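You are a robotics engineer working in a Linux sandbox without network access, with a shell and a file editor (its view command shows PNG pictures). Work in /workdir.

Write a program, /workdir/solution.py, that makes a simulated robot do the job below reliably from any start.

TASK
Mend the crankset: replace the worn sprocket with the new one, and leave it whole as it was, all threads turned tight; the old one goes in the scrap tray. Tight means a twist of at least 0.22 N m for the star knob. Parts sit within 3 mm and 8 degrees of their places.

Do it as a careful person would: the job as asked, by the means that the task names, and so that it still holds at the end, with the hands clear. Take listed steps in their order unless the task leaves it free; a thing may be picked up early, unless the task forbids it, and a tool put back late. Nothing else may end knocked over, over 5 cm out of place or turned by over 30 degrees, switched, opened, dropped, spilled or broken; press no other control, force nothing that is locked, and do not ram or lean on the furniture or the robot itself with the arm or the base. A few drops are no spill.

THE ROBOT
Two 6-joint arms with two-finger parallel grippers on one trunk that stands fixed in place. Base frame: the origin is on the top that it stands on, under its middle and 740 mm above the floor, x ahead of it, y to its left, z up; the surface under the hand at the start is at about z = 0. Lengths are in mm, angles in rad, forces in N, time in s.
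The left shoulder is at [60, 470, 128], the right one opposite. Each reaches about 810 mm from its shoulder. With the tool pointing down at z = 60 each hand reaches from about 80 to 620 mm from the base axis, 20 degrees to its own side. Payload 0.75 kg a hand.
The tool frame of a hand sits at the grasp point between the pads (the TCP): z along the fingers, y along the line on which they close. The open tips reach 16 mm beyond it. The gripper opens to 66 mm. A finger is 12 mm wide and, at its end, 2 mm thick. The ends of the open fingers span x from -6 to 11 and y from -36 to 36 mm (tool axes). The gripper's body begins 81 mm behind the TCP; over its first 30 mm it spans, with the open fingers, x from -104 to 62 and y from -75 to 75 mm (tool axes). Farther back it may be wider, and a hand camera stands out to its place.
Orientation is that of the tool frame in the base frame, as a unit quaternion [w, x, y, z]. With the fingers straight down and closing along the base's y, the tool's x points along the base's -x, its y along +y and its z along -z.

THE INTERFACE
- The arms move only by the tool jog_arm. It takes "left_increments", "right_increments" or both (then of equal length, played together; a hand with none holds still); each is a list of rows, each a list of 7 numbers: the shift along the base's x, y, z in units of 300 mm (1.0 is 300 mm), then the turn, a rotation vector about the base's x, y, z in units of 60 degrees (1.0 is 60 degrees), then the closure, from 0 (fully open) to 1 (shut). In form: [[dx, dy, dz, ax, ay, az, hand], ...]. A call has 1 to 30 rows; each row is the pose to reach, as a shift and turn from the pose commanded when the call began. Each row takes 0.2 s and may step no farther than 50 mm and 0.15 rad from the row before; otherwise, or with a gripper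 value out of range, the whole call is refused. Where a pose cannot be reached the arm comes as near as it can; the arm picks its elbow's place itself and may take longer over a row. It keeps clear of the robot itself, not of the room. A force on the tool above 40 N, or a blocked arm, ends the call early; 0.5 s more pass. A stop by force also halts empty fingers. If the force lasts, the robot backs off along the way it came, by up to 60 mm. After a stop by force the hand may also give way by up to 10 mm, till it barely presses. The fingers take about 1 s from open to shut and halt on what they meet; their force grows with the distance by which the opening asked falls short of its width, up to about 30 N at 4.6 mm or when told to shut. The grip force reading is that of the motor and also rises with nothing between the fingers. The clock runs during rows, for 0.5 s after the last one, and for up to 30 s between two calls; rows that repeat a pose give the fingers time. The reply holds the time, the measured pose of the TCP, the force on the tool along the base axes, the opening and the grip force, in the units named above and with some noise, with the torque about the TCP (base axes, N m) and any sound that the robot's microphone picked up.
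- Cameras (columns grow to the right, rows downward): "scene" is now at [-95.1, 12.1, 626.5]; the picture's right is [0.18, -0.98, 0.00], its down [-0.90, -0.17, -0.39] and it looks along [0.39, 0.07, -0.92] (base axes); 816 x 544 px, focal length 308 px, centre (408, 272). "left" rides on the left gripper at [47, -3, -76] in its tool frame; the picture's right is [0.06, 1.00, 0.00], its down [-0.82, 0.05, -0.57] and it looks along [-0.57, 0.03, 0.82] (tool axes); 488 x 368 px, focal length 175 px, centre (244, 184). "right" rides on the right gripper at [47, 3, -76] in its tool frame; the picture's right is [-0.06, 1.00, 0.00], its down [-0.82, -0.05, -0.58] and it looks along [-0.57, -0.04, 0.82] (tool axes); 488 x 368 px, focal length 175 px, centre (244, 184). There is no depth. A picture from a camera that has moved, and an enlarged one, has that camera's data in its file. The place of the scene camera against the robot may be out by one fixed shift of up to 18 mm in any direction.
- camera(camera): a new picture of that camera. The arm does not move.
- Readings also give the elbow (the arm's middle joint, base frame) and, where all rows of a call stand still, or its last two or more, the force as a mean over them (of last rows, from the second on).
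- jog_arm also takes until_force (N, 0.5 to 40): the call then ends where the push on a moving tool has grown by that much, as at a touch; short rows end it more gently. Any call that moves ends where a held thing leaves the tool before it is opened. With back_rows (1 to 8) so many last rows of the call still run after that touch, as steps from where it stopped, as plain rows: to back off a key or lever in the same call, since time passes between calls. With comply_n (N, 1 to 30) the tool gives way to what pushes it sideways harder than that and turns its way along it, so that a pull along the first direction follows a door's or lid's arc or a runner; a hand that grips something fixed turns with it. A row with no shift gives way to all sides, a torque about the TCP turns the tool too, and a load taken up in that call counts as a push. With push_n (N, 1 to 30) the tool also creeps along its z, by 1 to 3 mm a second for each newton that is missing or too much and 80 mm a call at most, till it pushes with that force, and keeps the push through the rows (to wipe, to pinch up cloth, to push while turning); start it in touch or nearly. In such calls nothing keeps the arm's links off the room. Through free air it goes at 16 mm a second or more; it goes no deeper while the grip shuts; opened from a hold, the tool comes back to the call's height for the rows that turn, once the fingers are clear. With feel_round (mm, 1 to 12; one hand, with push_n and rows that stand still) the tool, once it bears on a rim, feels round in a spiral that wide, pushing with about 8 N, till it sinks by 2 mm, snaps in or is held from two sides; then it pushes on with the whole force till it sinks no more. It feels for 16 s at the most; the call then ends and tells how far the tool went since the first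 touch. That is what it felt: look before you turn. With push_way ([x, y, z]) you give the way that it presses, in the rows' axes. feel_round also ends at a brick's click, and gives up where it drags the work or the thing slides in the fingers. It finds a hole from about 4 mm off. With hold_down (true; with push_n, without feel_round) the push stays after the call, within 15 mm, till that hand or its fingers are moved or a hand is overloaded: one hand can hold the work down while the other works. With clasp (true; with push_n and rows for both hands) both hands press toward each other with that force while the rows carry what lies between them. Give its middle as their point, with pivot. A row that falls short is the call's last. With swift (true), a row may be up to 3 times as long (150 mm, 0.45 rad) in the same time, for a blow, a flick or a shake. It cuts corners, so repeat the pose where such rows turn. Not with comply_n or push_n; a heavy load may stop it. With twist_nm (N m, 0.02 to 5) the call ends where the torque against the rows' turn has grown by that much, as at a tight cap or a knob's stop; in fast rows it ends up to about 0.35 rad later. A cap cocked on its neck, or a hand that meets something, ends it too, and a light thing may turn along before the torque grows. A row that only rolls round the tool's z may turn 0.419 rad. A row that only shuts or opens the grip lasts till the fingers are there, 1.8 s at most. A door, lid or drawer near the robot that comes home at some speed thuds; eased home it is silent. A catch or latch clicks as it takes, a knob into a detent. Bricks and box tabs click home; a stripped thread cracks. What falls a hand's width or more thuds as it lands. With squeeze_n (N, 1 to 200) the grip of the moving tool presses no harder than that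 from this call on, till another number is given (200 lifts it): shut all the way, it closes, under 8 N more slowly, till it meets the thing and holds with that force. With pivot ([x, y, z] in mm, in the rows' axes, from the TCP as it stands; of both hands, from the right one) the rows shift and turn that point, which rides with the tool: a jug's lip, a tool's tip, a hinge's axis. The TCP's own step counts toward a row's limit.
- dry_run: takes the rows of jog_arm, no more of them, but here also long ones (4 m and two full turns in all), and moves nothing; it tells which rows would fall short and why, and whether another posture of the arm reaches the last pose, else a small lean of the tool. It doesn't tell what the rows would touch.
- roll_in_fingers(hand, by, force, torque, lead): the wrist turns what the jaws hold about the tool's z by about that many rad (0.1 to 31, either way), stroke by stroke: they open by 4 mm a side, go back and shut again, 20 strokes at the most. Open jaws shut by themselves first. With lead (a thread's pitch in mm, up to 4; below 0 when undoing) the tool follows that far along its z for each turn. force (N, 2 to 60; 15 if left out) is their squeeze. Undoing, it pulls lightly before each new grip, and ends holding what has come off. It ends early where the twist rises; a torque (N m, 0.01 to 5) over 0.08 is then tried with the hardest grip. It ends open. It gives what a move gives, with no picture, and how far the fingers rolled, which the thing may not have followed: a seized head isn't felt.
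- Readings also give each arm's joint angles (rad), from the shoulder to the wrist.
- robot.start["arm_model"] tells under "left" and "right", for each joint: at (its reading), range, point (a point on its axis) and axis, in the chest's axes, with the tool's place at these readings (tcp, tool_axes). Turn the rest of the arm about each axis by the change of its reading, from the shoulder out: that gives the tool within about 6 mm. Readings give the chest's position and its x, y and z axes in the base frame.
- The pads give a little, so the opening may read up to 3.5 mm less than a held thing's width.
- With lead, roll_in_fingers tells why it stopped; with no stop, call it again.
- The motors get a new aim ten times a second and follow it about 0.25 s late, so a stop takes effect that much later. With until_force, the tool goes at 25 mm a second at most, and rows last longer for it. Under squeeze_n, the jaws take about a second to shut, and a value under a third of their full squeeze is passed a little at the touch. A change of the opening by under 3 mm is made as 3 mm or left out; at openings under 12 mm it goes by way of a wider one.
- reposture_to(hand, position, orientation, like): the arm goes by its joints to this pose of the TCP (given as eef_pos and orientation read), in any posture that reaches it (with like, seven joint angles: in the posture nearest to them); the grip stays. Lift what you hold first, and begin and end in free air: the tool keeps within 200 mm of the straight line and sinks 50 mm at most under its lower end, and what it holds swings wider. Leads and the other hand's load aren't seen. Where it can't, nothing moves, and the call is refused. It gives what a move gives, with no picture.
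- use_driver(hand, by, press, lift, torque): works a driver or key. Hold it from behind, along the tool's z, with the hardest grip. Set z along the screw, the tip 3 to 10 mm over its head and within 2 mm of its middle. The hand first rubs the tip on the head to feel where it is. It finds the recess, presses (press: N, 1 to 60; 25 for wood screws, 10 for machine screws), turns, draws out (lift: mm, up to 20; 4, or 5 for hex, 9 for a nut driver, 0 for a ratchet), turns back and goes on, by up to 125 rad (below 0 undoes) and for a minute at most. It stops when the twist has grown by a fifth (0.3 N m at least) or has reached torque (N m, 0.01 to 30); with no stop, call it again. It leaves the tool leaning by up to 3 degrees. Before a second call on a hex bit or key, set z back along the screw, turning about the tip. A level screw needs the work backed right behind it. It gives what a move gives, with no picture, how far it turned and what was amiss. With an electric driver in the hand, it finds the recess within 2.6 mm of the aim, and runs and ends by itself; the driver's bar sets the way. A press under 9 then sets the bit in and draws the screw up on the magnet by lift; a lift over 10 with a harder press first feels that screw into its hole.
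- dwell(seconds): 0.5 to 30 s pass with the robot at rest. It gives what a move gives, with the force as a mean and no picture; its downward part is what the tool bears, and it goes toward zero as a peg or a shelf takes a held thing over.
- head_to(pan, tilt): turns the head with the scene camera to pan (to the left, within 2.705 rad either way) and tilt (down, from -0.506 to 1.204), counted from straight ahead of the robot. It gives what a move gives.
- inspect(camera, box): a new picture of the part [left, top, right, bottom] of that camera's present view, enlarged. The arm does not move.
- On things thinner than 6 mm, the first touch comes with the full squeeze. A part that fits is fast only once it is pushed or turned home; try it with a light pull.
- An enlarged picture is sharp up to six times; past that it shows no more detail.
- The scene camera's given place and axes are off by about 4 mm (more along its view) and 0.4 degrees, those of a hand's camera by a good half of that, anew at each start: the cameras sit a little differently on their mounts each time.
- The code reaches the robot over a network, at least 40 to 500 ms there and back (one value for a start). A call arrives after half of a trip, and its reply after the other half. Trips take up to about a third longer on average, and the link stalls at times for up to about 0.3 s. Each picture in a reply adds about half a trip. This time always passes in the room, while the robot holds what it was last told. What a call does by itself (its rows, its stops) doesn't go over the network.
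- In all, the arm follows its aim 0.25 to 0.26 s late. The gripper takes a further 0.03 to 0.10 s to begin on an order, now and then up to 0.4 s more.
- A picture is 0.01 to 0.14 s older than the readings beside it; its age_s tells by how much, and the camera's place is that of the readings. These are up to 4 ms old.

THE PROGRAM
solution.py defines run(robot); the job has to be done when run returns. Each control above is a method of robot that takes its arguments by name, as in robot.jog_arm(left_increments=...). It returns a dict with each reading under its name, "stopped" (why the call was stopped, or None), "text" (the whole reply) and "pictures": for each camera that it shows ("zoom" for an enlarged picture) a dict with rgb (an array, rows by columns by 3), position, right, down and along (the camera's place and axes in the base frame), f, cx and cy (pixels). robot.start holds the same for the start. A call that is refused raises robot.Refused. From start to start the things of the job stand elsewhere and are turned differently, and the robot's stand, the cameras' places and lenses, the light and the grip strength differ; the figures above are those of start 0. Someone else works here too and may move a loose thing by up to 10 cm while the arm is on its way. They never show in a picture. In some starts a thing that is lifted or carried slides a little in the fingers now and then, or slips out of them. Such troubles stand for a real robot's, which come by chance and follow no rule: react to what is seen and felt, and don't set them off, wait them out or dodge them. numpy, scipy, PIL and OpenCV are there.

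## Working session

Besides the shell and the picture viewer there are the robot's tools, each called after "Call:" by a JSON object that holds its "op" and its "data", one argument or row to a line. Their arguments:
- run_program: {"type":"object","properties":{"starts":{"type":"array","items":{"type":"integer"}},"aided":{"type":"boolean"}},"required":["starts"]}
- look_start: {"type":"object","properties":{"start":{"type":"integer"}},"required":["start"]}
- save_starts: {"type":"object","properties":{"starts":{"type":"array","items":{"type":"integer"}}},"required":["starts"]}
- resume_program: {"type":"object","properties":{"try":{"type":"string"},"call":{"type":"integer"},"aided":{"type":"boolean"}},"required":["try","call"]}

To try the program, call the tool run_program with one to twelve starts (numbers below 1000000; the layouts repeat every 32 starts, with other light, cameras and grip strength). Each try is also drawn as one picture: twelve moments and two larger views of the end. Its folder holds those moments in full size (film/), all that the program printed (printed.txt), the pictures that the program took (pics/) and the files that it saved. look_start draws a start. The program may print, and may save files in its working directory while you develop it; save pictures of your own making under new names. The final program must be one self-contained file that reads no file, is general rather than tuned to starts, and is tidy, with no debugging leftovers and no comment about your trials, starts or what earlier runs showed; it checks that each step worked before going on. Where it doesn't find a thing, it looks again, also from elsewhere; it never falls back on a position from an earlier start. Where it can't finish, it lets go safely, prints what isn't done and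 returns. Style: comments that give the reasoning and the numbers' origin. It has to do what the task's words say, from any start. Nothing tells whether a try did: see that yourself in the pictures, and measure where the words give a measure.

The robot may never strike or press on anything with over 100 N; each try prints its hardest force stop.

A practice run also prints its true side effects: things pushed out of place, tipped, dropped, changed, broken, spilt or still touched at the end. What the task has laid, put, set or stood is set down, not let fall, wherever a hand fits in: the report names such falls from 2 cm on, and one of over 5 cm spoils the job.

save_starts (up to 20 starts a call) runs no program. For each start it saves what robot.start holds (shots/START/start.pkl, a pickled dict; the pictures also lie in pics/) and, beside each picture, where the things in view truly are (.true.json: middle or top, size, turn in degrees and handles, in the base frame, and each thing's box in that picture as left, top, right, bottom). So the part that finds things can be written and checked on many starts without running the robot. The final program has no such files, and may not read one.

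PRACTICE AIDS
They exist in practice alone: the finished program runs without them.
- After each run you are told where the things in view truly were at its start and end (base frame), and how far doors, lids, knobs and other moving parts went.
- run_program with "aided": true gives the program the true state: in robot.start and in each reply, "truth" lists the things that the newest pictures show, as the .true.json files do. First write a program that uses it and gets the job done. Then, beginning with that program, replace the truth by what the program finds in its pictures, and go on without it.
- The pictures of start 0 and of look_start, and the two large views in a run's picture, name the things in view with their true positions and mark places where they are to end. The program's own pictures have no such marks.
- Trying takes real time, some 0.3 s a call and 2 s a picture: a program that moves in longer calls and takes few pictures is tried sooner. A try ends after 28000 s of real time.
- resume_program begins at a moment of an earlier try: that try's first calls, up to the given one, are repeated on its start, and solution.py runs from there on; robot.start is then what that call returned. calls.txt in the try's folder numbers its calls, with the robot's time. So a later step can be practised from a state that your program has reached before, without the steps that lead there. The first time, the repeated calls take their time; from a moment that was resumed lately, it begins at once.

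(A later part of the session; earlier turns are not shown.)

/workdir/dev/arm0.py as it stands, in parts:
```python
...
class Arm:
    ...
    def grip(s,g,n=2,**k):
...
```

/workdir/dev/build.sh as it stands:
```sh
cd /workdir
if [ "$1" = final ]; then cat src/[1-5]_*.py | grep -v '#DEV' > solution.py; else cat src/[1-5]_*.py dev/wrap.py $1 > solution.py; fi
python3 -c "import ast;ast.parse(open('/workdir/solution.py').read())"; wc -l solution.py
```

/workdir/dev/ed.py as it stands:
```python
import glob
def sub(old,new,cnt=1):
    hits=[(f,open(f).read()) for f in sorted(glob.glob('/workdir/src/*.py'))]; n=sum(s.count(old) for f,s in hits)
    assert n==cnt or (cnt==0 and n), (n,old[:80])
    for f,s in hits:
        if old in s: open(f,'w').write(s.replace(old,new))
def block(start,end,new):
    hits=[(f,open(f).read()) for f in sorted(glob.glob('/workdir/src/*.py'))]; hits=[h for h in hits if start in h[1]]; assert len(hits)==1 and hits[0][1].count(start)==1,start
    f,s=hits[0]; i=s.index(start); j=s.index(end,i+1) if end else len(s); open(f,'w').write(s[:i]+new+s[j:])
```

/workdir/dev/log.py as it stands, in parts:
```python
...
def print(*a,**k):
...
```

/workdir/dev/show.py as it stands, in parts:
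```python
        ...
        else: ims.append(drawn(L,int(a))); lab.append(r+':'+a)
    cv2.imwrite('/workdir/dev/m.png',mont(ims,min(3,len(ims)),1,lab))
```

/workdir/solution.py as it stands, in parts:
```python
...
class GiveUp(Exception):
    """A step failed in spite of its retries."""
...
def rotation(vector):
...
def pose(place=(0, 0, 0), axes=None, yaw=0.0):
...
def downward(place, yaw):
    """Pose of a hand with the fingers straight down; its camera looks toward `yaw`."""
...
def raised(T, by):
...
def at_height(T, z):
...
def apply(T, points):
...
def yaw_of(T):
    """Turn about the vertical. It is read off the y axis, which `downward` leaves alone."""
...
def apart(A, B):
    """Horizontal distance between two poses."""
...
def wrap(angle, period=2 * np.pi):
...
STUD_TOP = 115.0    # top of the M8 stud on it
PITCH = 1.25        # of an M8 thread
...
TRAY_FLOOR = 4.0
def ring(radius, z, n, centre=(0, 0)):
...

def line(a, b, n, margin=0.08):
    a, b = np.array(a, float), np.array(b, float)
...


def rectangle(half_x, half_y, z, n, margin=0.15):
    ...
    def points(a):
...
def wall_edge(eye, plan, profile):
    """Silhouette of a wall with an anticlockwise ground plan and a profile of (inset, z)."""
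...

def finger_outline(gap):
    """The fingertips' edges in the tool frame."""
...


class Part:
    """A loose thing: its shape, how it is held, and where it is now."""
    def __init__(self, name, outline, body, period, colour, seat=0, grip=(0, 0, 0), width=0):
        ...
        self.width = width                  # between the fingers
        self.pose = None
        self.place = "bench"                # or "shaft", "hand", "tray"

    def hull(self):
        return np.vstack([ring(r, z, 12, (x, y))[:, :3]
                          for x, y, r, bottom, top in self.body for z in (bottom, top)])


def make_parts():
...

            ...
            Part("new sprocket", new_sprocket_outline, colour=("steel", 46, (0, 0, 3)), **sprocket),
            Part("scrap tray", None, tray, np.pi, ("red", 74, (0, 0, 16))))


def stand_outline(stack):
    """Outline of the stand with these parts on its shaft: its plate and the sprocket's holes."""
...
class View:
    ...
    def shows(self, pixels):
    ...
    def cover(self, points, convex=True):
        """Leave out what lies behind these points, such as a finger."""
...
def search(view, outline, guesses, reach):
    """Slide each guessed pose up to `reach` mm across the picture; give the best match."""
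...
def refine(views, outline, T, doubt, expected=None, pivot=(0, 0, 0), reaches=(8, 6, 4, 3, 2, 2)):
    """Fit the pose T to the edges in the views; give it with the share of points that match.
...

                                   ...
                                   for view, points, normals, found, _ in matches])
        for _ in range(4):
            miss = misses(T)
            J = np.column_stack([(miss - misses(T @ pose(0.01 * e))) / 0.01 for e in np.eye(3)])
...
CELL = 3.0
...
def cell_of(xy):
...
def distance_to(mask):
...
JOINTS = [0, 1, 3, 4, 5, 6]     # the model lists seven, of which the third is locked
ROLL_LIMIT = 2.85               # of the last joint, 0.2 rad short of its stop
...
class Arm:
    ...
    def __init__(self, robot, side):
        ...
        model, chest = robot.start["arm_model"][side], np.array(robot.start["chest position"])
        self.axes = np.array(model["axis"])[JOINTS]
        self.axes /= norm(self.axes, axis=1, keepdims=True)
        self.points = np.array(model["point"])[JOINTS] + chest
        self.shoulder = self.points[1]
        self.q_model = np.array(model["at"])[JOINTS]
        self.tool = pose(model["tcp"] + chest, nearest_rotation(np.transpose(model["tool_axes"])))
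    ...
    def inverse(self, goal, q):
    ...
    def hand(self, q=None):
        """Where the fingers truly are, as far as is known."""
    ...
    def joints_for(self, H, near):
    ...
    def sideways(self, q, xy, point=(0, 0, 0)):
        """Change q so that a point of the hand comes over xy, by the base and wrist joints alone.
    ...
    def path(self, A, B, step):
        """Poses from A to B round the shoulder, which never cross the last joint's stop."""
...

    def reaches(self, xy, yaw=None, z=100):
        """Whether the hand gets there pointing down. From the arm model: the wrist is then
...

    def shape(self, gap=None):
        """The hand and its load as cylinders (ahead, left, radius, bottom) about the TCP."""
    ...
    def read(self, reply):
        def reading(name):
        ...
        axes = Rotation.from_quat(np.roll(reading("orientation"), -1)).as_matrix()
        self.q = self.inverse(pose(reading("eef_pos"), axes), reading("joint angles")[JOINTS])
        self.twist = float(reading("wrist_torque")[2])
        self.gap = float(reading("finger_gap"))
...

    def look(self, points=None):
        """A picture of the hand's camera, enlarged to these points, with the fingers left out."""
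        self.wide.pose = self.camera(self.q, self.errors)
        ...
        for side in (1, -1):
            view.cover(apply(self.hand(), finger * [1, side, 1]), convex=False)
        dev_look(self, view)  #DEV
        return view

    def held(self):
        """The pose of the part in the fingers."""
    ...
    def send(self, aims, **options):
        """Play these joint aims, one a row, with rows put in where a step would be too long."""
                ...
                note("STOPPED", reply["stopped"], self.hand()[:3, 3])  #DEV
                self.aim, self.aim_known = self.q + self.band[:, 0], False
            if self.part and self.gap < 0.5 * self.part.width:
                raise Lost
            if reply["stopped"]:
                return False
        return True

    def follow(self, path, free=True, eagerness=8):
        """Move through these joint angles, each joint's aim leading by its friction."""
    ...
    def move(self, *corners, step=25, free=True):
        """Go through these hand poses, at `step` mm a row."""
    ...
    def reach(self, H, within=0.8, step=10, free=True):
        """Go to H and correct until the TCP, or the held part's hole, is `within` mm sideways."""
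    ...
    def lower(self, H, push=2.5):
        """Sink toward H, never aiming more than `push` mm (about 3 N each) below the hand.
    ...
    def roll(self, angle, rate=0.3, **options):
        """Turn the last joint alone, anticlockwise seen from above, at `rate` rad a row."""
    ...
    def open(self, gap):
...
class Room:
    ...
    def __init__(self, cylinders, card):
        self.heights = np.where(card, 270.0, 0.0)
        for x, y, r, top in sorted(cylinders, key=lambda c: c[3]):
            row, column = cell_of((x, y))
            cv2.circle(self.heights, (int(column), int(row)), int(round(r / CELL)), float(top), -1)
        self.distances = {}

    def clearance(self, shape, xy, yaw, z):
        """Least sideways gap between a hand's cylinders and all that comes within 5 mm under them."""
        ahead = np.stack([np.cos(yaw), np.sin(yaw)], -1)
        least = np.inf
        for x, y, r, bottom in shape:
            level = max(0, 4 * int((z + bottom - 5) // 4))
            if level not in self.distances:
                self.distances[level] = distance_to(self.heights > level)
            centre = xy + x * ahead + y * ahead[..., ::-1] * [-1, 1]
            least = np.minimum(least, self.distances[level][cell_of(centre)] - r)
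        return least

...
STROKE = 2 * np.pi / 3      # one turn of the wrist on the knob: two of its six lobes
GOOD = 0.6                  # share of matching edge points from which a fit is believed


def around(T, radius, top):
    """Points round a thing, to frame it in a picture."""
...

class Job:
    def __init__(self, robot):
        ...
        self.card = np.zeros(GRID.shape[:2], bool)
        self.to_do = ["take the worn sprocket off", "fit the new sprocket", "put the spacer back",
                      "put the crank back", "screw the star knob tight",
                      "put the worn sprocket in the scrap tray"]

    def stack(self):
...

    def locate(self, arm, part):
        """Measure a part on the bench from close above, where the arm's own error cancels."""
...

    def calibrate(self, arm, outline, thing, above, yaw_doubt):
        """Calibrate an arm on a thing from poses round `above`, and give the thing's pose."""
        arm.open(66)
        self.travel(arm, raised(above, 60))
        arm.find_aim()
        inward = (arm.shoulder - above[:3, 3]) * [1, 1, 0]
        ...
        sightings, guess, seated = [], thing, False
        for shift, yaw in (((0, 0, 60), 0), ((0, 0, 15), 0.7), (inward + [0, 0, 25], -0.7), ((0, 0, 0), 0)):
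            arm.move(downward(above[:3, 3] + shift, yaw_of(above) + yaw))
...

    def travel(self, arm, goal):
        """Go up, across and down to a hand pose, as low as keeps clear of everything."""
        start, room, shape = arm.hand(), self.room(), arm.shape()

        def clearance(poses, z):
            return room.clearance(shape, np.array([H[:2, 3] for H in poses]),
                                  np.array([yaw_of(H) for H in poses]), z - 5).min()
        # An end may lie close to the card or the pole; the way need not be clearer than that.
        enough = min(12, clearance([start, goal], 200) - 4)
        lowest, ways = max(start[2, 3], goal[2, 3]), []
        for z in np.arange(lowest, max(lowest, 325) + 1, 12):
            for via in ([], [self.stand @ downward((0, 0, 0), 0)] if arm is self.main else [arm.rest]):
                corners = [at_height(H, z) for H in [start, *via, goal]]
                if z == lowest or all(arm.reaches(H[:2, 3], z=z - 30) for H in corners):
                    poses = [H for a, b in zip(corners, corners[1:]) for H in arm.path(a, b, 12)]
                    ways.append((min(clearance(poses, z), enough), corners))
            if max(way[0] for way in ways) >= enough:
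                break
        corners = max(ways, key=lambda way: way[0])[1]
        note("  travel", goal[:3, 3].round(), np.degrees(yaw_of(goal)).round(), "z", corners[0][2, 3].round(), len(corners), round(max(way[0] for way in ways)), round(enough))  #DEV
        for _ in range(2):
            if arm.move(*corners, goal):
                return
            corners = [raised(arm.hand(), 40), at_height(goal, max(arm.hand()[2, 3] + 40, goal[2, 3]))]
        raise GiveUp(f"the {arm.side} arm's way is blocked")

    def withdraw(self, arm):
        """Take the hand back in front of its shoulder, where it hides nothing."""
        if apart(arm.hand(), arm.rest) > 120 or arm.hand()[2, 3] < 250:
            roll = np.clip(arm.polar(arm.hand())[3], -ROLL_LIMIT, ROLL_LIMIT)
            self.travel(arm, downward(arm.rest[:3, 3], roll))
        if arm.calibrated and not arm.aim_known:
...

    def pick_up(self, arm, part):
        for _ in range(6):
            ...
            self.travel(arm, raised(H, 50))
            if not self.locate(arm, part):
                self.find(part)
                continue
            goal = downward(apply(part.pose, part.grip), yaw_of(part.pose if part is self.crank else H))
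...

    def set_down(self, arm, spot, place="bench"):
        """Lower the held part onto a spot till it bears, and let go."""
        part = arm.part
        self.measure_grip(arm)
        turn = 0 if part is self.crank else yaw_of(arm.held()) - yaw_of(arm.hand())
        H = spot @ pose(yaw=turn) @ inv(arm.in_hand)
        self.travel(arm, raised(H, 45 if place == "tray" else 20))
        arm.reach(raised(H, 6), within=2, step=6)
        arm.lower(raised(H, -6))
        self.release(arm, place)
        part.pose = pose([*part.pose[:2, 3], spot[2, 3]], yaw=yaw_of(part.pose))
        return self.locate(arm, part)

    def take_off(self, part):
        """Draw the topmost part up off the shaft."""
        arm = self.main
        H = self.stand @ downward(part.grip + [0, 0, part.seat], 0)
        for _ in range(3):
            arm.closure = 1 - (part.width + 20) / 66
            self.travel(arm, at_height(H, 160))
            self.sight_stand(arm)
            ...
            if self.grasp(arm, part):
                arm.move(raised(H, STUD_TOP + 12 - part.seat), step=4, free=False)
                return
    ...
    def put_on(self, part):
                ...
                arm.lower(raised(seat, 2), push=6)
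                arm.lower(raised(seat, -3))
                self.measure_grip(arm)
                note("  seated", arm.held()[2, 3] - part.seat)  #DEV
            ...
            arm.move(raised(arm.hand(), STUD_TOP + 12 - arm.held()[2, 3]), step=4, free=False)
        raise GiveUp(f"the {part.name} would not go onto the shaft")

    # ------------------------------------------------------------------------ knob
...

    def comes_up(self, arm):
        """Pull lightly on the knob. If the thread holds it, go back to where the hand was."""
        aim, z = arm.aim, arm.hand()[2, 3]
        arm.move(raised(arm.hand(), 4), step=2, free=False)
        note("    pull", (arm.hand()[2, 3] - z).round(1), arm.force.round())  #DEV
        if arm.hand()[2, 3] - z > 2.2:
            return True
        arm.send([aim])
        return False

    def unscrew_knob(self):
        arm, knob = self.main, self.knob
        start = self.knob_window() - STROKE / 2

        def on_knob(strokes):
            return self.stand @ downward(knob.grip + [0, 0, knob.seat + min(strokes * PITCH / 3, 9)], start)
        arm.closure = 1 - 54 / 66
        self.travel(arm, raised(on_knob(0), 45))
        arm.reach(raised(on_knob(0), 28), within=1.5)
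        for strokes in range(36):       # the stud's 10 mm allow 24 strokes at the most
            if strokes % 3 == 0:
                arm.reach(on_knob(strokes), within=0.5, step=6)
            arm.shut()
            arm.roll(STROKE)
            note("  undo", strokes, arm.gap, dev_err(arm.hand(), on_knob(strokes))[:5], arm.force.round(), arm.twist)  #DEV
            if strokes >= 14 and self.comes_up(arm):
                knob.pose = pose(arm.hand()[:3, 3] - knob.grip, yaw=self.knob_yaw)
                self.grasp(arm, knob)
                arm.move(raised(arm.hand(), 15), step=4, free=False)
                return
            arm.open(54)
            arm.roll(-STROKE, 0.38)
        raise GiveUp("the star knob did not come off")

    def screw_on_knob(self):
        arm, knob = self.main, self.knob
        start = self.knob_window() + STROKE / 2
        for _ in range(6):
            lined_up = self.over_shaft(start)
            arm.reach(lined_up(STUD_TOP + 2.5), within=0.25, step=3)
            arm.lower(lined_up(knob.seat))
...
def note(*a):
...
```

```bash
cd /workdir && cat > dev/e1.py <<'E'
import sys; sys.path.insert(0,'/workdir/dev')
from ed import *
sub('''        self.axes = np.array(model["axis"])[JOINTS]
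        self.axes /= norm(self.axes, axis=1, keepdims=True)
''','''        axes = np.array(model["axis"])[JOINTS]
        # The arms are mirror images. Here the last joint of both counts anticlockwise from above.
        self.senses = np.r_[np.ones(5), np.sign(axes[5, 2])]
        self.axes = self.senses[:, None] * axes / norm(axes, axis=1, keepdims=True)
''')
sub('self.q_model = np.array(model["at"])[JOINTS]','self.q_model = self.senses * np.array(model["at"])[JOINTS]')
sub('''        self.q = self.inverse(pose(reading("eef_pos"), axes), reading("joint angles")[JOINTS])
''','''        seed = self.senses * reading("joint angles")[JOINTS]
        self.q = self.inverse(pose(reading("eef_pos"), axes), seed)
''')
block('    def reaches(self','    def shape(','''    def ceiling(self, xy):
        """The greatest height of the TCP over xy. From the arm model: with the hand pointing
        down the wrist is 200 mm over the TCP, and at most 606 mm from the shoulder."""
        distance = norm(np.asarray(xy)[..., :2] - self.shoulder[:2], axis=-1)
        return self.shoulder[2] - 200 + np.sqrt(np.maximum(592 ** 2 - distance ** 2, 0))

    def reaches(self, xy, yaw=None, z=100):
        x, y = np.moveaxis(np.asarray(xy)[..., :2] - self.shoulder[:2], -1, 0)
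        within = (np.hypot(x, y) > 135) & (self.ceiling(xy) > z)
        return within if yaw is None else within & (abs(wrap(yaw - np.arctan2(y, x))) < ROLL_LIMIT)

''')
sub('''                self.aim, self.aim_known = self.q + self.band[:, 0], False
''','''                self.aim, self.aim_known = self.q.copy(), False
''')
sub('''        least = np.inf
        for x, y, r, bottom in shape:
            level = max(0, 4 * int((z + bottom - 5) // 4))
            if level not in self.distances:
                self.distances[level] = distance_to(self.heights > level)
            centre = xy + x * ahead + y * ahead[..., ::-1] * [-1, 1]
            least = np.minimum(least, self.distances[level][cell_of(centre)] - r)
''','''        least = np.inf
        for x, y, r, bottom in shape:
            level = np.searchsorted(self.levels, np.clip(z + bottom - 6, 0, 600), side="right") - 1
            centre = xy + x * ahead + y * ahead[..., ::-1] * [-1, 1]
            least = np.minimum(least, self.distances[(level, *cell_of(centre))] - r)
''')
sub('''        self.heights = np.where(card, 270.0, 0.0)''','''        heights = np.where(card, 270.0, 0.0)''')
sub('''cv2.circle(self.heights, (int(column), int(row)), int(round(r / CELL)), float(top), -1)
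        self.distances = {}''','''cv2.circle(heights, (int(column), int(row)), int(round(r / CELL)), round(top), -1)
        self.levels = np.unique(heights)
        self.distances = np.array([distance_to(heights > level) for level in self.levels])''')
sub("all that comes within 5 mm under them","all that comes within 6 mm under them")
sub('''            Part("scrap tray", None, tray,''','''            Part("scrap tray", tray_outline, tray,''')
sub('''def finger_outline(gap):''','''def tray_outline(eye):
    return wall_edge(eye, rectangle(75, 80, 0, 40, 0.03), [(0, 0), (0, 32)])


def finger_outline(gap):''')
block('    def travel(self','    def withdraw','''    def travel(self, arm, goal):
        """Go up, across and down to a hand pose, as low as keeps clear of everything."""
        room, shape = self.room(), arm.shape()
        detour = self.stand @ downward((0, 0, 0), 0) if arm is self.main else arm.rest

        def clearance(poses):
            places = np.array([H[:3, 3] for H in poses])
            return room.clearance(shape, places[:, :2], np.array([yaw_of(H) for H in poses]),
                                  places[:, 2] - 5).min()

        def over(H, z):
            return at_height(H, min(z, arm.ceiling(H[:2, 3])))
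        for higher in (0, 60):
            start, ways = arm.hand(), []
            # An end may lie close to the card or the pole; the way need not be clearer than that.
            enough = min(12, clearance([over(start, 200), over(goal, 200)]) - 4)
            lowest = max(start[2, 3], goal[2, 3]) + higher
            for z in np.arange(lowest, max(lowest, 325) + 1, 12):
                for stops in ([start, goal], [start, detour, goal]):
                    corners = [over(H, z) for H in stops]
                    poses = [H for a, b in zip(corners, corners[1:]) for H in arm.path(a, b, 12)]
                    ways.append((min(clearance(poses), enough), corners))
                if max(way[0] for way in ways) >= enough:
                    break
            corners = max(ways, key=lambda way: way[0])[1]
            note("  travel", goal[:3, 3].round(), np.degrees(yaw_of(goal)).round(), "z", corners[0][2, 3].round(), len(corners), round(max(way[0] for way in ways)), round(enough))  #DEV
            if arm.move(*corners, goal):
                return
        raise GiveUp(f"the {arm.side} arm's way is blocked")

''')
block('    def locate(self','    def calibrate(self, arm, outline','''    def locate(self, arm, part, reach=20):
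        """Measure a part from close above, where the arm's own error cancels."""
        view = arm.look(part.surroundings(part.pose, reach), past_load=True)
        if part in (self.crank, self.tray):
            turns = np.linspace(-0.2, 0.2, 15)
        else:
            turns = np.arange(-0.5, 0.5, 0.05 if part in (self.knob, self.spacer) else 0.03) * part.period
        T = search(view, part.outline, [part.pose @ pose(yaw=a) for a in turns], reach)
        T, quality = refine([view], part.outline, T, [20, 20, 3, 0.015, 0.015, 0.1], at_height(T, part.pose[2, 3]))
        note("  locate", part.name, T[:3, 3], dev_err(T, part.pose), round(quality, 2), dev_true(part))  #DEV
        if quality > GOOD:
            part.pose = T
        return quality > GOOD

    def measure_grip(self, arm):
        """Measure how the part sits in the fingers, for it may have slid."""
        part, guess = arm.part, arm.held()
        view = arm.look(part.surroundings(guess, 8))
        guesses = [guess]
        if part is self.crank:              # it may tip between the pads
            guesses = [arm.hand() @ pose(axes=rotation([0, a, 0])) @ arm.in_hand
                       for a in np.linspace(-0.24, 0.24, 13)]
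        elif part is self.knob:
            guesses = [guess @ pose(yaw=a) for a in np.linspace(-0.5, 0.5, 15)]
        T = search(view, part.outline, guesses, 5)
        lean = 0.01 if part in (self.knob, self.spacer) else 0.1
        T, quality = refine([view], part.outline, T, [3, 3, 3, lean, lean, 1], guess, pivot=part.grip * [1, 1, 0.6])
        note("  grip", part.name, dev_err(T, guess), (inv(arm.hand()) @ T)[:3, 3], round(quality, 2), arm.gap, dev_true(part))  #DEV
        if quality > GOOD:
            arm.in_hand = inv(arm.hand()) @ T
        return quality > GOOD

    def sight_stand(self, arm):
        """Trim away what error the arm has here, by the stand as it now shows."""
        view = arm.look(apply(self.stand, rectangle(58, 78, 8, 2, 0)[:, :3]), past_load=True)
        T, quality = refine([view], stand_outline(self.stack()), self.stand,
                            [1, 1, 1, 0.005, 0.005, 0.005], pivot=(0, 0, 130), reaches=(10, 7, 5, 3, 2, 2))
        note("  stand", dev_err(T @ pose([0, 0, 104]), self.stand @ pose([0, 0, 104])), round(quality, 2))  #DEV
        if quality > GOOD:
            arm.trim = self.stand @ inv(T) @ arm.trim

''')
sub('''    def hull(self):
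        return np.vstack([ring(r, z, 12, (x, y))[:, :3]
                          for x, y, r, bottom, top in self.body for z in (bottom, top)])
''','''    def surroundings(self, T, margin):
        """Points round the part at the pose T, to frame it in a picture."""
        return np.vstack([around(T @ pose([x, y, bottom]), r + margin, top - bottom)
                          for x, y, r, bottom, top in self.body])
''')
block('def around(T','class Job','')
sub('''def line(a, b''','''def around(T, radius, height):
    """Points on both rims of an upright cylinder that stands at the pose T."""
    return apply(T, np.vstack([ring(radius, z, 16)[:, :3] for z in (0, height)]))


def line(a, b''')
sub('''    def look(self, points=None):
        """A picture of the hand's camera, enlarged to these points, with the fingers left out."""''','''    def look(self, points=None, past_load=False):
        """A picture of the hand's camera, enlarged to these points. The fingers are left out,
        and with `past_load` also what they hold."""''')
sub('''convex=False)
''','''convex=False)
        if past_load and self.part:
            for x, y, r, bottom, top in self.part.body:
                view.cover(around(self.held() @ pose([x, y, bottom]), r + 1.5, top - bottom))
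''')
block('    def set_down(self','    def take_off','''    def set_down(self, arm, spot, place="bench"):
        """Lower the held part onto a spot till it bears, and let go."""
        part = arm.part

        def on_spot():
            turn = 0 if part is self.crank else yaw_of(arm.held()) - yaw_of(arm.hand())
            return spot @ pose(yaw=turn) @ inv(arm.in_hand)
        self.travel(arm, raised(on_spot(), 25))
        self.measure_grip(arm)
        arm.reach(raised(on_spot(), 6), within=2, step=6)
        arm.lower(raised(on_spot(), -1 if part is self.crank else -4))
        self.release(arm, place)
        part.pose = pose([*part.pose[:2, 3], spot[2, 3]], yaw=yaw_of(part.pose))
        return self.locate(arm, part)

''')
block('    def comes_up(self',None,'''    def comes_up(self, arm):
        """Pull lightly on the knob. If the thread holds it, go back to where the hand was."""
        aim, z = arm.aim, arm.hand()[2, 3]
        arm.move(raised(arm.hand(), 4), step=2, free=False)
        note("    pull", (arm.hand()[2, 3] - z).round(1), arm.force.round())  #DEV
        if arm.hand()[2, 3] - z > 2.2:
            return True
        arm.send([aim])
        return False

    def regrip_knob(self, H, centre):
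        """Open, turn the wrist back to H and shut; with `centre`, put the hand right first."""
        arm = self.main
        if arm.closure == 1:
            arm.open(KNOB_OPENING)
            arm.roll(wrap(yaw_of(H) - yaw_of(arm.hand())), 0.38)
        if centre:
            arm.reach(H, within=0.5, step=6)
        arm.shut()
        if abs(arm.gap + 1 - self.knob.width) > 4:
            raise Lost

    def unscrew_knob(self):
        arm, knob = self.main, self.knob
        start = self.knob_window() - STROKE / 2

        def on_knob():
            rise = min(self.strokes * PITCH / 3, 9)
            return self.stand @ downward(knob.grip + [0, 0, knob.seat + rise], start)
        arm.closure = 1 - KNOB_OPENING / 66
        self.travel(arm, raised(on_knob(), 45))
        arm.reach(raised(on_knob(), 28), within=1.5)
        for stroke in range(30):            # the stud's 10 mm allow 24 strokes at the most
            self.regrip_knob(on_knob(), centre=stroke % 3 == 0)
            arm.roll(STROKE)
            self.strokes += 1
            note("  undo", self.strokes, arm.gap, dev_err(arm.hand(), on_knob())[:5], arm.force.round(), arm.twist)  #DEV
            if self.strokes >= 12 and self.comes_up(arm):
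                knob.pose = pose(arm.hand()[:3, 3] - knob.grip)
                if not self.grasp(arm, knob):
                    raise Lost
                arm.move(raised(arm.hand(), 15), step=4, free=False)
                return
        raise GiveUp("the star knob did not come off")

    def start_thread(self, yaw):
        """Set the held knob on the stud and give it a stroke under a light push; tell if it took."""
        arm = self.main
        lined_up = self.over_shaft(yaw)
        arm.reach(lined_up(STUD_TOP + 2.5), within=0.25, step=3)
        arm.lower(lined_up(self.knob.seat))
        base, hole = arm.joints_for(raised(arm.hand(), -2), arm.q), arm.in_hand[:3, 3]
        arm.follow([arm.sideways(base - np.r_[np.zeros(5), a], self.stand[:2, 3], hole)
                    for a in np.linspace(0, STROKE, 17)], free=False)
        note("  started", arm.held()[:3, 3] - self.stand[:3, 3], arm.force.round(), arm.twist)  #DEV
        if not self.comes_up(arm):
            return True
        arm.move(raised(arm.hand(), 15), step=4, free=False)
        return False

    def screw_on_knob(self):
        arm, knob = self.main, self.knob
        start = self.knob_window() + STROKE / 2
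        if not any(self.start_thread(start) for _ in range(3)):
            return False
        z, running = arm.held()[2, 3], []
        self.seated(knob)
        for stroke in range(1, 30):
            H = self.stand @ downward(knob.grip + [0, 0, max(knob.seat, z - stroke * PITCH / 3)], start)
            self.regrip_knob(H, centre=stroke % 3 == 1)
            if stroke < self.strokes - 3:
                arm.roll(-STROKE)
                running.append(arm.twist)
                note("  do up", stroke, arm.gap, dev_err(arm.hand(), H)[:5], arm.force.round(), arm.twist, ((arm.aim - arm.q)[5] * 1e3).round(1))  #DEV
                turned = STROKE
            else:
                turned = 0
            # Near the seat go in small steps: there the twist grows by about 1.7 N m per rad.
            while turned < STROKE and arm.twist < np.median(running) + TIGHT:
                step = 0.18 if arm.twist < np.median(running) + 0.1 else 0.07
                arm.roll(-step, 0.09)
                turned += step
                note("  tighten", stroke, round(turned, 2), arm.gap, arm.force.round(), arm.twist, ((arm.aim - arm.q)[5] * 1e3).round(1))  #DEV
            if arm.twist >= np.median(running) + TIGHT:
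                note("  TIGHT", stroke, arm.twist, np.median(running))  #DEV
                arm.open(KNOB_OPENING)
                arm.move(raised(arm.hand(), 45), step=10)
                self.locate(arm, knob)
                return True
        raise GiveUp("the star knob did not come tight")

    # -------------------------------------------------------------------- sequence

    def prepare(self):
        """Find everything, and calibrate the arm at the crankset on it."""
        self.find_crankset()
        self.main, self.helper = sorted(self.arms, key=lambda arm: norm(arm.shoulder - self.stand[:3, 3]))
        self.survey()
        above = self.stand @ downward([0, 0, 178], 0)
        stand = self.calibrate(self.main, stand_outline(self.stack()), self.stand, above, 0.015)
        if not self.main.calibrated:
            raise GiveUp("the hand's camera did not find the crankset")
        shift = (stand - self.stand)[:3, 3]
        self.scene_shift += shift
        self.stand = stand
        for part in self.parts:
            if part.place == "shaft":
                self.seated(part)
            elif part.pose is None:
                self.find(part)
            else:
                part.pose = pose(shift) @ part.pose

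    def recover(self, part):
        """The part has slipped from the fingers: back off and see where it went."""
        arm = next((arm for arm in self.arms if arm.part), self.main)
        on_shaft = arm is self.main and (not arm.part or apart(arm.held(), self.stand) < 25)
        note("LOST", part.name, arm.hand()[:3, 3])  #DEV
        arm.open(part.width + 20)
        arm.move(at_height(arm.hand(), min(arm.hand()[2, 3] + 45, arm.ceiling(arm.hand()[:2, 3]))), step=10)
        if on_shaft:
            self.seated(part)
            self.withdraw(arm)
            self.travel(arm, self.stand @ downward(part.grip + [0, 0, max(part.seat + 45, 130)], 0))
            if self.locate(arm, part) and apart(part.pose, self.stand) < 4:
                return
        self.find(part)

    def bring_to(self, arm, part):
        """If the part is out of this arm's reach, the other one lays it between the two."""
        other = self.helper if arm is self.main else self.main
        if not arm.reaches(apply(part.pose, part.grip), z=130):
            self.survey()
            spot = self.free_spot(other, part, between=True)
            self.pick_up(other, part, may_ask=False)
            self.set_down(other, spot)
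            self.withdraw(other)

    def remove(self, part):
        if part.place == "shaft":
            self.survey()
            spot = self.parking_spot(part)
            if part is self.knob:
                self.unscrew_knob()
            else:
                self.take_off(part)
            self.set_down(self.main, spot)
        return True

    def fit(self, part):
        arm = self.main
        if part.place == "shaft":           # it slipped there from the fingers
            if part is not self.knob and part.pose[2, 3] < part.seat + 3:
                return True
            self.take_off(part)
        else:
            self.pick_up(arm, part)
        if self.screw_on_knob() if part is self.knob else self.put_on(part):
            return True
        self.set_down(arm, part.last_spot)  # a new grip from the bench holds it straight again
        return False

    def scrap(self, part):
        self.survey()
        arm = max(self.arms, key=lambda arm: arm.ceiling(self.tray.pose[:2, 3]))
        self.pick_up(arm, part)
        for _ in range(4):
            spot = pose([*self.tray.pose[:2, 3], TRAY_FLOOR], yaw=yaw_of(arm.hand()))
            self.travel(arm, spot @ downward(part.grip + [0, 0, 50], 0))
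            if not self.locate(arm, self.tray, reach=60):
                self.survey()
            if apart(self.tray.pose, spot) < 8:
                break
        self.set_down(arm, pose([*self.tray.pose[:2, 3], TRAY_FLOOR], yaw=yaw_of(arm.hand())), "tray")
        self.locate(arm, self.tray, reach=60)
        return True

    def work(self):
        self.prepare()
        for step, part in ([(self.remove, part) for part in (self.knob, self.crank, self.spacer, self.worn)]
                           + [(self.fit, part) for part in (self.new, self.spacer, self.crank, self.knob)]
                           + [(self.scrap, self.worn)]):
            for _ in range(5):
                try:
                    note("==", step.__name__, part.name)  #DEV
                    if step(part):
                        break
                except Lost:
                    self.recover(part)
            else:
                raise GiveUp(f"all attempts to {step.__name__} the {part.name} failed")
        self.survey()
        print("Done.")


def run(robot):
    job = Job(robot)
    try:
        job.work()
    except (GiveUp, Lost) as reason:
        print(f"Stopped: {reason!r}.")
''')
sub('''GOOD = 0.6 ''','''KNOB_OPENING = 54.0         # 5 mm a side clear of the knob's lobes
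TIGHT = 0.38                # twist beyond friction: the 0.22 N m asked, and five times the reading's noise
GOOD = 0.6 ''')
sub('''        self.to_do = ["take the worn sprocket off", "fit the new sprocket", "put the spacer back",
                      "put the crank back", "screw the star knob tight",
                      "put the worn sprocket in the scrap tray"]
''','''        self.strokes = 0                    # that it took to undo the knob
''')
sub('''        self.pose = None
''','''        self.pose = None
        self.last_spot = None               # where it was last picked up from the bench
''')
block('    def pick_up(self','    def set_down','''    def pick_up(self, arm, part, may_ask=True):
        for _ in range(6):
            if may_ask:
                self.bring_to(arm, part)
            if not arm.reaches(apply(part.pose, part.grip), z=75):
                raise GiveUp(f"the {part.name} lies out of reach")
            if not arm.calibrated:
                above = at_height(self.grasp_for(arm, part), 80)
                part.pose = self.calibrate(arm, part.outline, part.pose, above, 0.03)
            H = self.grasp_for(arm, part)
            arm.closure = 1 - (part.width + 20) / 66
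            self.travel(arm, raised(H, 50))
            if not (arm.calibrated and self.locate(arm, part)):
                self.find(part)
                continue
            goal = downward(apply(part.pose, part.grip), yaw_of(part.pose if part is self.crank else H))
            if apart(goal, H) > 15:
                continue
            arm.reach(raised(goal, 28), within=1.5)
            arm.reach(goal, step=6)
            if self.grasp(arm, part):
                part.last_spot = pose([*part.pose[:2, 3], 0], yaw=yaw_of(goal))
                arm.move(raised(arm.hand(), 25), step=6)
                return
            arm.open(part.width + 20)
            arm.move(raised(arm.hand(), 45), step=10)
        raise GiveUp(f"the {part.name} could not be picked up")

''')
sub('''        H = self.stand @ downward(part.grip + [0, 0, part.seat], 0)
        for _ in range(3):''','''        H = self.stand @ downward(part.grip + [0, 0, part.pose[2, 3]], 0)
        for _ in range(3):''')
sub('self.travel(arm, at_height(H, 160))','self.travel(arm, at_height(H, max(160, H[2, 3] + 40)))')
sub('arm.move(raised(H, STUD_TOP + 12 - part.seat), step=4, free=False)','arm.move(at_height(H, STUD_TOP + 12 + part.grip[2]), step=4, free=False)')
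sub('''        for _ in range(4):
            lined_up = self.over_shaft()''','''        for _ in range(2):
            lined_up = self.over_shaft()''')
sub('''                arm.lower(raised(seat, -3))
''','''                arm.lower(raised(seat, -1 if part is self.crank else -3))
''')
sub('''                    self.locate(arm, part)
                    return
''','''                    self.locate(arm, part)
                    return True
''')
sub('''        raise GiveUp(f"the {part.name} would not go onto the shaft")
''','''        return False
''')
sub('''        self.travel(arm, raised(above, 60))
        arm.find_aim()''','''        rise = min(60, arm.ceiling(above[:2, 3]) - above[2, 3] - 20)
        self.travel(arm, raised(above, rise))
        arm.find_aim()''')
sub('(((0, 0, 60), 0), ((0, 0, 15), 0.7)','(((0, 0, rise), 0), ((0, 0, 15), 0.7)')
E
python3 dev/e1.py && bash dev/build.sh && python3 -m pyflakes solution.py 2>&1 | head
```

```text
1532 solution.py
python3.13: No module named pyflakes
```

Call:
{"op": "run_program", "data": {
  "starts": [0,2,3,5,6,7,8,9],
  "aided": true
}}

```text
start 0: the program ran to its end; ended at 961 s after 534 calls; force stops 0; side effects: none; picture: runs/012_start0/film.png
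truly, at the start (base frame, mm): new sprocket middle [19.0, -202.0, 11.0], turned -49.0 degrees; shaft spacer middle [150.0, -140.0, 80.0], turned -90.0 degrees; crank arm middle [102.0, -140.0, 122.0], turned -180.0 degrees; star knob middle [150.0, -140.0, 119.0], turned -90.0 degrees; worn sprocket middle [150.0, -140.0, 61.0], turned -90.0 degrees; scrap tray top [130.0, 260.0, 4.0], turned -90.0 degrees; sealed grease tub middle [520.0, -420.0, 30.0], turned -103.0 degrees; scrap tray middle [130.0, 260.0, 16.0], turned -90.0 degrees
truly, at the end (base frame, mm): new sprocket middle [150.0, -140.0, 61.0], turned -90.0 degrees; shaft spacer middle [150.0, -140.0, 80.0], turned -90.0 degrees; crank arm middle [102.0, -138.0, 122.0], turned 178.0 degrees; star knob middle [150.0, -140.0, 119.0], turned 17.0 degrees; worn sprocket middle [131.0, 262.0, 15.0], turned -90.0 degrees; scrap tray top [130.0, 260.0, 4.0], turned -90.0 degrees; sealed grease tub middle [520.0, -420.0, 30.0], turned -103.0 degrees; scrap tray middle [130.0, 260.0, 16.0], turned -90.0 degrees
solution.py:417: RuntimeWarning: overflow encountered in multiply
  return CELL * cv2.distanceTransform(np.uint8(~mask), cv2.DIST_L2, 5)
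Done.
calls 535 time 960.2 cpu 22

start 2: the program ran to its end; ended at 866 s after 545 calls; force stops 0; side effects: none; picture: runs/012_start2/film.png
truly, at the start (base frame, mm): new sprocket middle [154.0, 80.0, 11.0], turned -145.0 degrees; shaft spacer middle [50.0, 240.0, 80.0], turned 90.0 degrees; crank arm middle [98.0, 240.0, 122.0], turned 0.0 degrees; star knob middle [50.0, 240.0, 119.0], turned 90.0 degrees; worn sprocket middle [50.0, 240.0, 61.0], turned 90.0 degrees; scrap tray top [70.0, -160.0, 4.0], turned 90.0 degrees
truly, at the end (base frame, mm): new sprocket middle [50.0, 240.0, 61.0], turned -180.0 degrees; shaft spacer middle [50.0, 240.0, 80.0], turned 90.0 degrees; crank arm middle [98.0, 239.0, 122.0], turned -1.0 degrees; star knob middle [50.0, 240.0, 119.0], turned -167.0 degrees; worn sprocket middle [81.0, -159.0, 15.0], turned 89.0 degrees; scrap tray top [70.0, -160.0, 4.0], turned 90.0 degrees
solution.py:417: RuntimeWarning: overflow encountered in multiply
  return CELL * cv2.distanceTransform(np.uint8(~mask), cv2.DIST_L2, 5)
Done.
calls 546 time 866.1 cpu 20

start 3: the program ran to its end; ended at 918 s after 530 calls; force stops 0; side effects: none; picture: runs/012_start3/film.png
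truly, at the start (base frame, mm): new sprocket middle [186.0, 177.0, 11.0], turned -108.0 degrees; shaft spacer middle [50.0, 240.0, 80.0], turned 90.0 degrees; crank arm middle [98.0, 240.0, 122.0], turned 0.0 degrees; star knob middle [50.0, 240.0, 119.0], turned 90.0 degrees; worn sprocket middle [50.0, 240.0, 61.0], turned 90.0 degrees; scrap tray top [70.0, -160.0, 4.0], turned 90.0 degrees
truly, at the end (base frame, mm): new sprocket middle [50.0, 240.0, 61.0], turned -90.0 degrees; shaft spacer middle [50.0, 240.0, 80.0], turned 90.0 degrees; crank arm middle [98.0, 239.0, 122.0], turned -2.0 degrees; star knob middle [50.0, 240.0, 119.0], turned -168.0 degrees; worn sprocket middle [68.0, -160.0, 15.0], turned 92.0 degrees; scrap tray top [70.0, -160.0, 4.0], turned 90.0 degrees
solution.py:417: RuntimeWarning: overflow encountered in multiply
  return CELL * cv2.distanceTransform(np.uint8(~mask), cv2.DIST_L2, 5)
Done.
calls 531 time 917.4 cpu 20

start 5: the program ran to its end; ended at 964 s after 620 calls; force stops 1, the hardest at 40 N; side effects: none; picture: runs/012_start5/film.png
truly, at the start (base frame, mm): new sprocket middle [194.0, 68.0, 11.0], turned 98.0 degrees; shaft spacer middle [100.0, 240.0, 80.0], turned 90.0 degrees; crank arm middle [148.0, 240.0, 122.0], turned 0.0 degrees; star knob middle [100.0, 240.0, 119.0], turned 90.0 degrees; worn sprocket middle [100.0, 240.0, 61.0], turned 90.0 degrees; scrap tray top [120.0, -160.0, 4.0], turned 90.0 degrees
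truly, at the end (base frame, mm): new sprocket middle [100.0, 240.0, 61.0], turned 90.0 degrees; shaft spacer middle [100.0, 240.0, 80.0], turned 90.0 degrees; crank arm middle [148.0, 239.0, 122.0], turned -2.0 degrees; star knob middle [100.0, 240.0, 119.0], turned -166.0 degrees; worn sprocket middle [131.0, -162.0, 15.0], turned 90.0 degrees; scrap tray top [120.0, -160.0, 4.0], turned 90.0 degrees
solution.py:417: RuntimeWarning: overflow encountered in multiply
  return CELL * cv2.distanceTransform(np.uint8(~mask), cv2.DIST_L2, 5)
Done.
calls 621 time 963.6 cpu 23

start 6: the program ran to its end; ended at 932 s after 594 calls; force stops 0; side effects: none; picture: runs/012_start6/film.png
truly, at the start (base frame, mm): new sprocket middle [152.0, 24.0, 11.0], turned 152.0 degrees; shaft spacer middle [100.0, 190.0, 80.0], turned 90.0 degrees; crank arm middle [148.0, 190.0, 122.0], turned 0.0 degrees; star knob middle [100.0, 190.0, 119.0], turned 90.0 degrees; worn sprocket middle [100.0, 190.0, 61.0], turned 90.0 degrees; scrap tray top [120.0, -210.0, 4.0], turned 90.0 degrees; scrap tray middle [120.0, -210.0, 16.0], turned 90.0 degrees
truly, at the end (base frame, mm): new sprocket middle [100.0, 190.0, 61.0], turned -180.0 degrees; shaft spacer middle [100.0, 190.0, 80.0], turned 90.0 degrees; crank arm middle [148.0, 189.0, 122.0], turned -2.0 degrees; star knob middle [100.0, 190.0, 119.0], turned -149.0 degrees; worn sprocket middle [130.0, -211.0, 15.0], turned 90.0 degrees; scrap tray top [120.0, -210.0, 4.0], turned 90.0 degrees; scrap tray middle [120.0, -210.0, 16.0], turned 90.0 degrees
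solution.py:417: RuntimeWarning: overflow encountered in multiply
  return CELL * cv2.distanceTransform(np.uint8(~mask), cv2.DIST_L2, 5)
Done.
calls 595 time 931.4 cpu 23

start 7: the program ran to its end; ended at 934 s after 541 calls; force stops 0; side effects: none; picture: runs/012_start7/film.png
truly, at the start (base frame, mm): new sprocket middle [230.0, 0.0, 11.0], turned -85.0 degrees; shaft spacer middle [100.0, 140.0, 80.0], turned 90.0 degrees; crank arm middle [148.0, 140.0, 122.0], turned 0.0 degrees; star knob middle [100.0, 140.0, 119.0], turned 90.0 degrees; worn sprocket middle [100.0, 140.0, 61.0], turned 90.0 degrees; scrap tray top [120.0, -260.0, 4.0], turned 90.0 degrees; scrap tray middle [120.0, -260.0, 16.0], turned 90.0 degrees
truly, at the end (base frame, mm): new sprocket middle [100.0, 140.0, 61.0], turned -90.0 degrees; shaft spacer middle [100.0, 140.0, 80.0], turned 90.0 degrees; crank arm middle [148.0, 140.0, 122.0], turned 0.0 degrees; star knob middle [100.0, 140.0, 119.0], turned -164.0 degrees; worn sprocket middle [112.0, -261.0, 15.0], turned 15.0 degrees; scrap tray top [120.0, -260.0, 4.0], turned 90.0 degrees; scrap tray middle [120.0, -260.0, 16.0], turned 90.0 degrees
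solution.py:417: RuntimeWarning: overflow encountered in multiply
  return CELL * cv2.distanceTransform(np.uint8(~mask), cv2.DIST_L2, 5)
Done.
calls 542 time 933.4 cpu 20

start 8: the program ran to its end; ended at 1090 s after 587 calls; force stops 0; side effects: none; picture: runs/012_start8/film.png
truly, at the start (base frame, mm): new sprocket middle [149.0, -34.0, 11.0], turned -82.0 degrees; shaft spacer middle [150.0, -240.0, 80.0], turned -90.0 degrees; crank arm middle [102.0, -240.0, 122.0], turned -180.0 degrees; star knob middle [150.0, -240.0, 119.0], turned -90.0 degrees; worn sprocket middle [150.0, -240.0, 61.0], turned -90.0 degrees; scrap tray top [130.0, 160.0, 4.0], turned -90.0 degrees
truly, at the end (base frame, mm): new sprocket middle [150.0, -240.0, 61.0], turned -89.0 degrees; shaft spacer middle [150.0, -240.0, 80.0], turned -90.0 degrees; crank arm middle [102.0, -238.0, 122.0], turned 178.0 degrees; star knob middle [150.0, -240.0, 119.0], turned -105.0 degrees; worn sprocket middle [130.0, 160.0, 15.0], turned -89.0 degrees; scrap tray top [130.0, 160.0, 4.0], turned -90.0 degrees; sealed grease tub middle [520.0, -520.0, 30.0], turned -103.0 degrees
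solution.py:417: RuntimeWarning: overflow encountered in multiply
  return CELL * cv2.distanceTransform(np.uint8(~mask), cv2.DIST_L2, 5)
Done.
calls 588 time 1089.8 cpu 23

start 9: the program ran to its end; ended at 1034 s after 598 calls; force stops 0; side effects: none; picture: runs/012_start9/film.png
truly, at the start (base frame, mm): new sprocket middle [154.0, 240.0, 11.0], turned -67.0 degrees; shaft spacer middle [0.0, 190.0, 80.0], turned 90.0 degrees; crank arm middle [48.0, 190.0, 122.0], turned 0.0 degrees; star knob middle [0.0, 190.0, 119.0], turned 90.0 degrees; worn sprocket middle [0.0, 190.0, 61.0], turned 90.0 degrees; scrap tray top [20.0, -210.0, 4.0], turned 90.0 degrees
truly, at the end (base frame, mm): new sprocket middle [0.0, 190.0, 61.0], turned -90.0 degrees; shaft spacer middle [0.0, 190.0, 80.0], turned 90.0 degrees; crank arm middle [48.0, 189.0, 122.0], turned -2.0 degrees; star knob middle [0.0, 190.0, 119.0], turned -168.0 degrees; worn sprocket middle [18.0, -210.0, 15.0], turned 90.0 degrees; scrap tray top [20.0, -210.0, 4.0], turned 90.0 degrees
solution.py:417: RuntimeWarning: overflow encountered in multiply
  return CELL * cv2.distanceTransform(np.uint8(~mask), cv2.DIST_L2, 5)
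Done.
calls 599 time 1033.8 cpu 34
```

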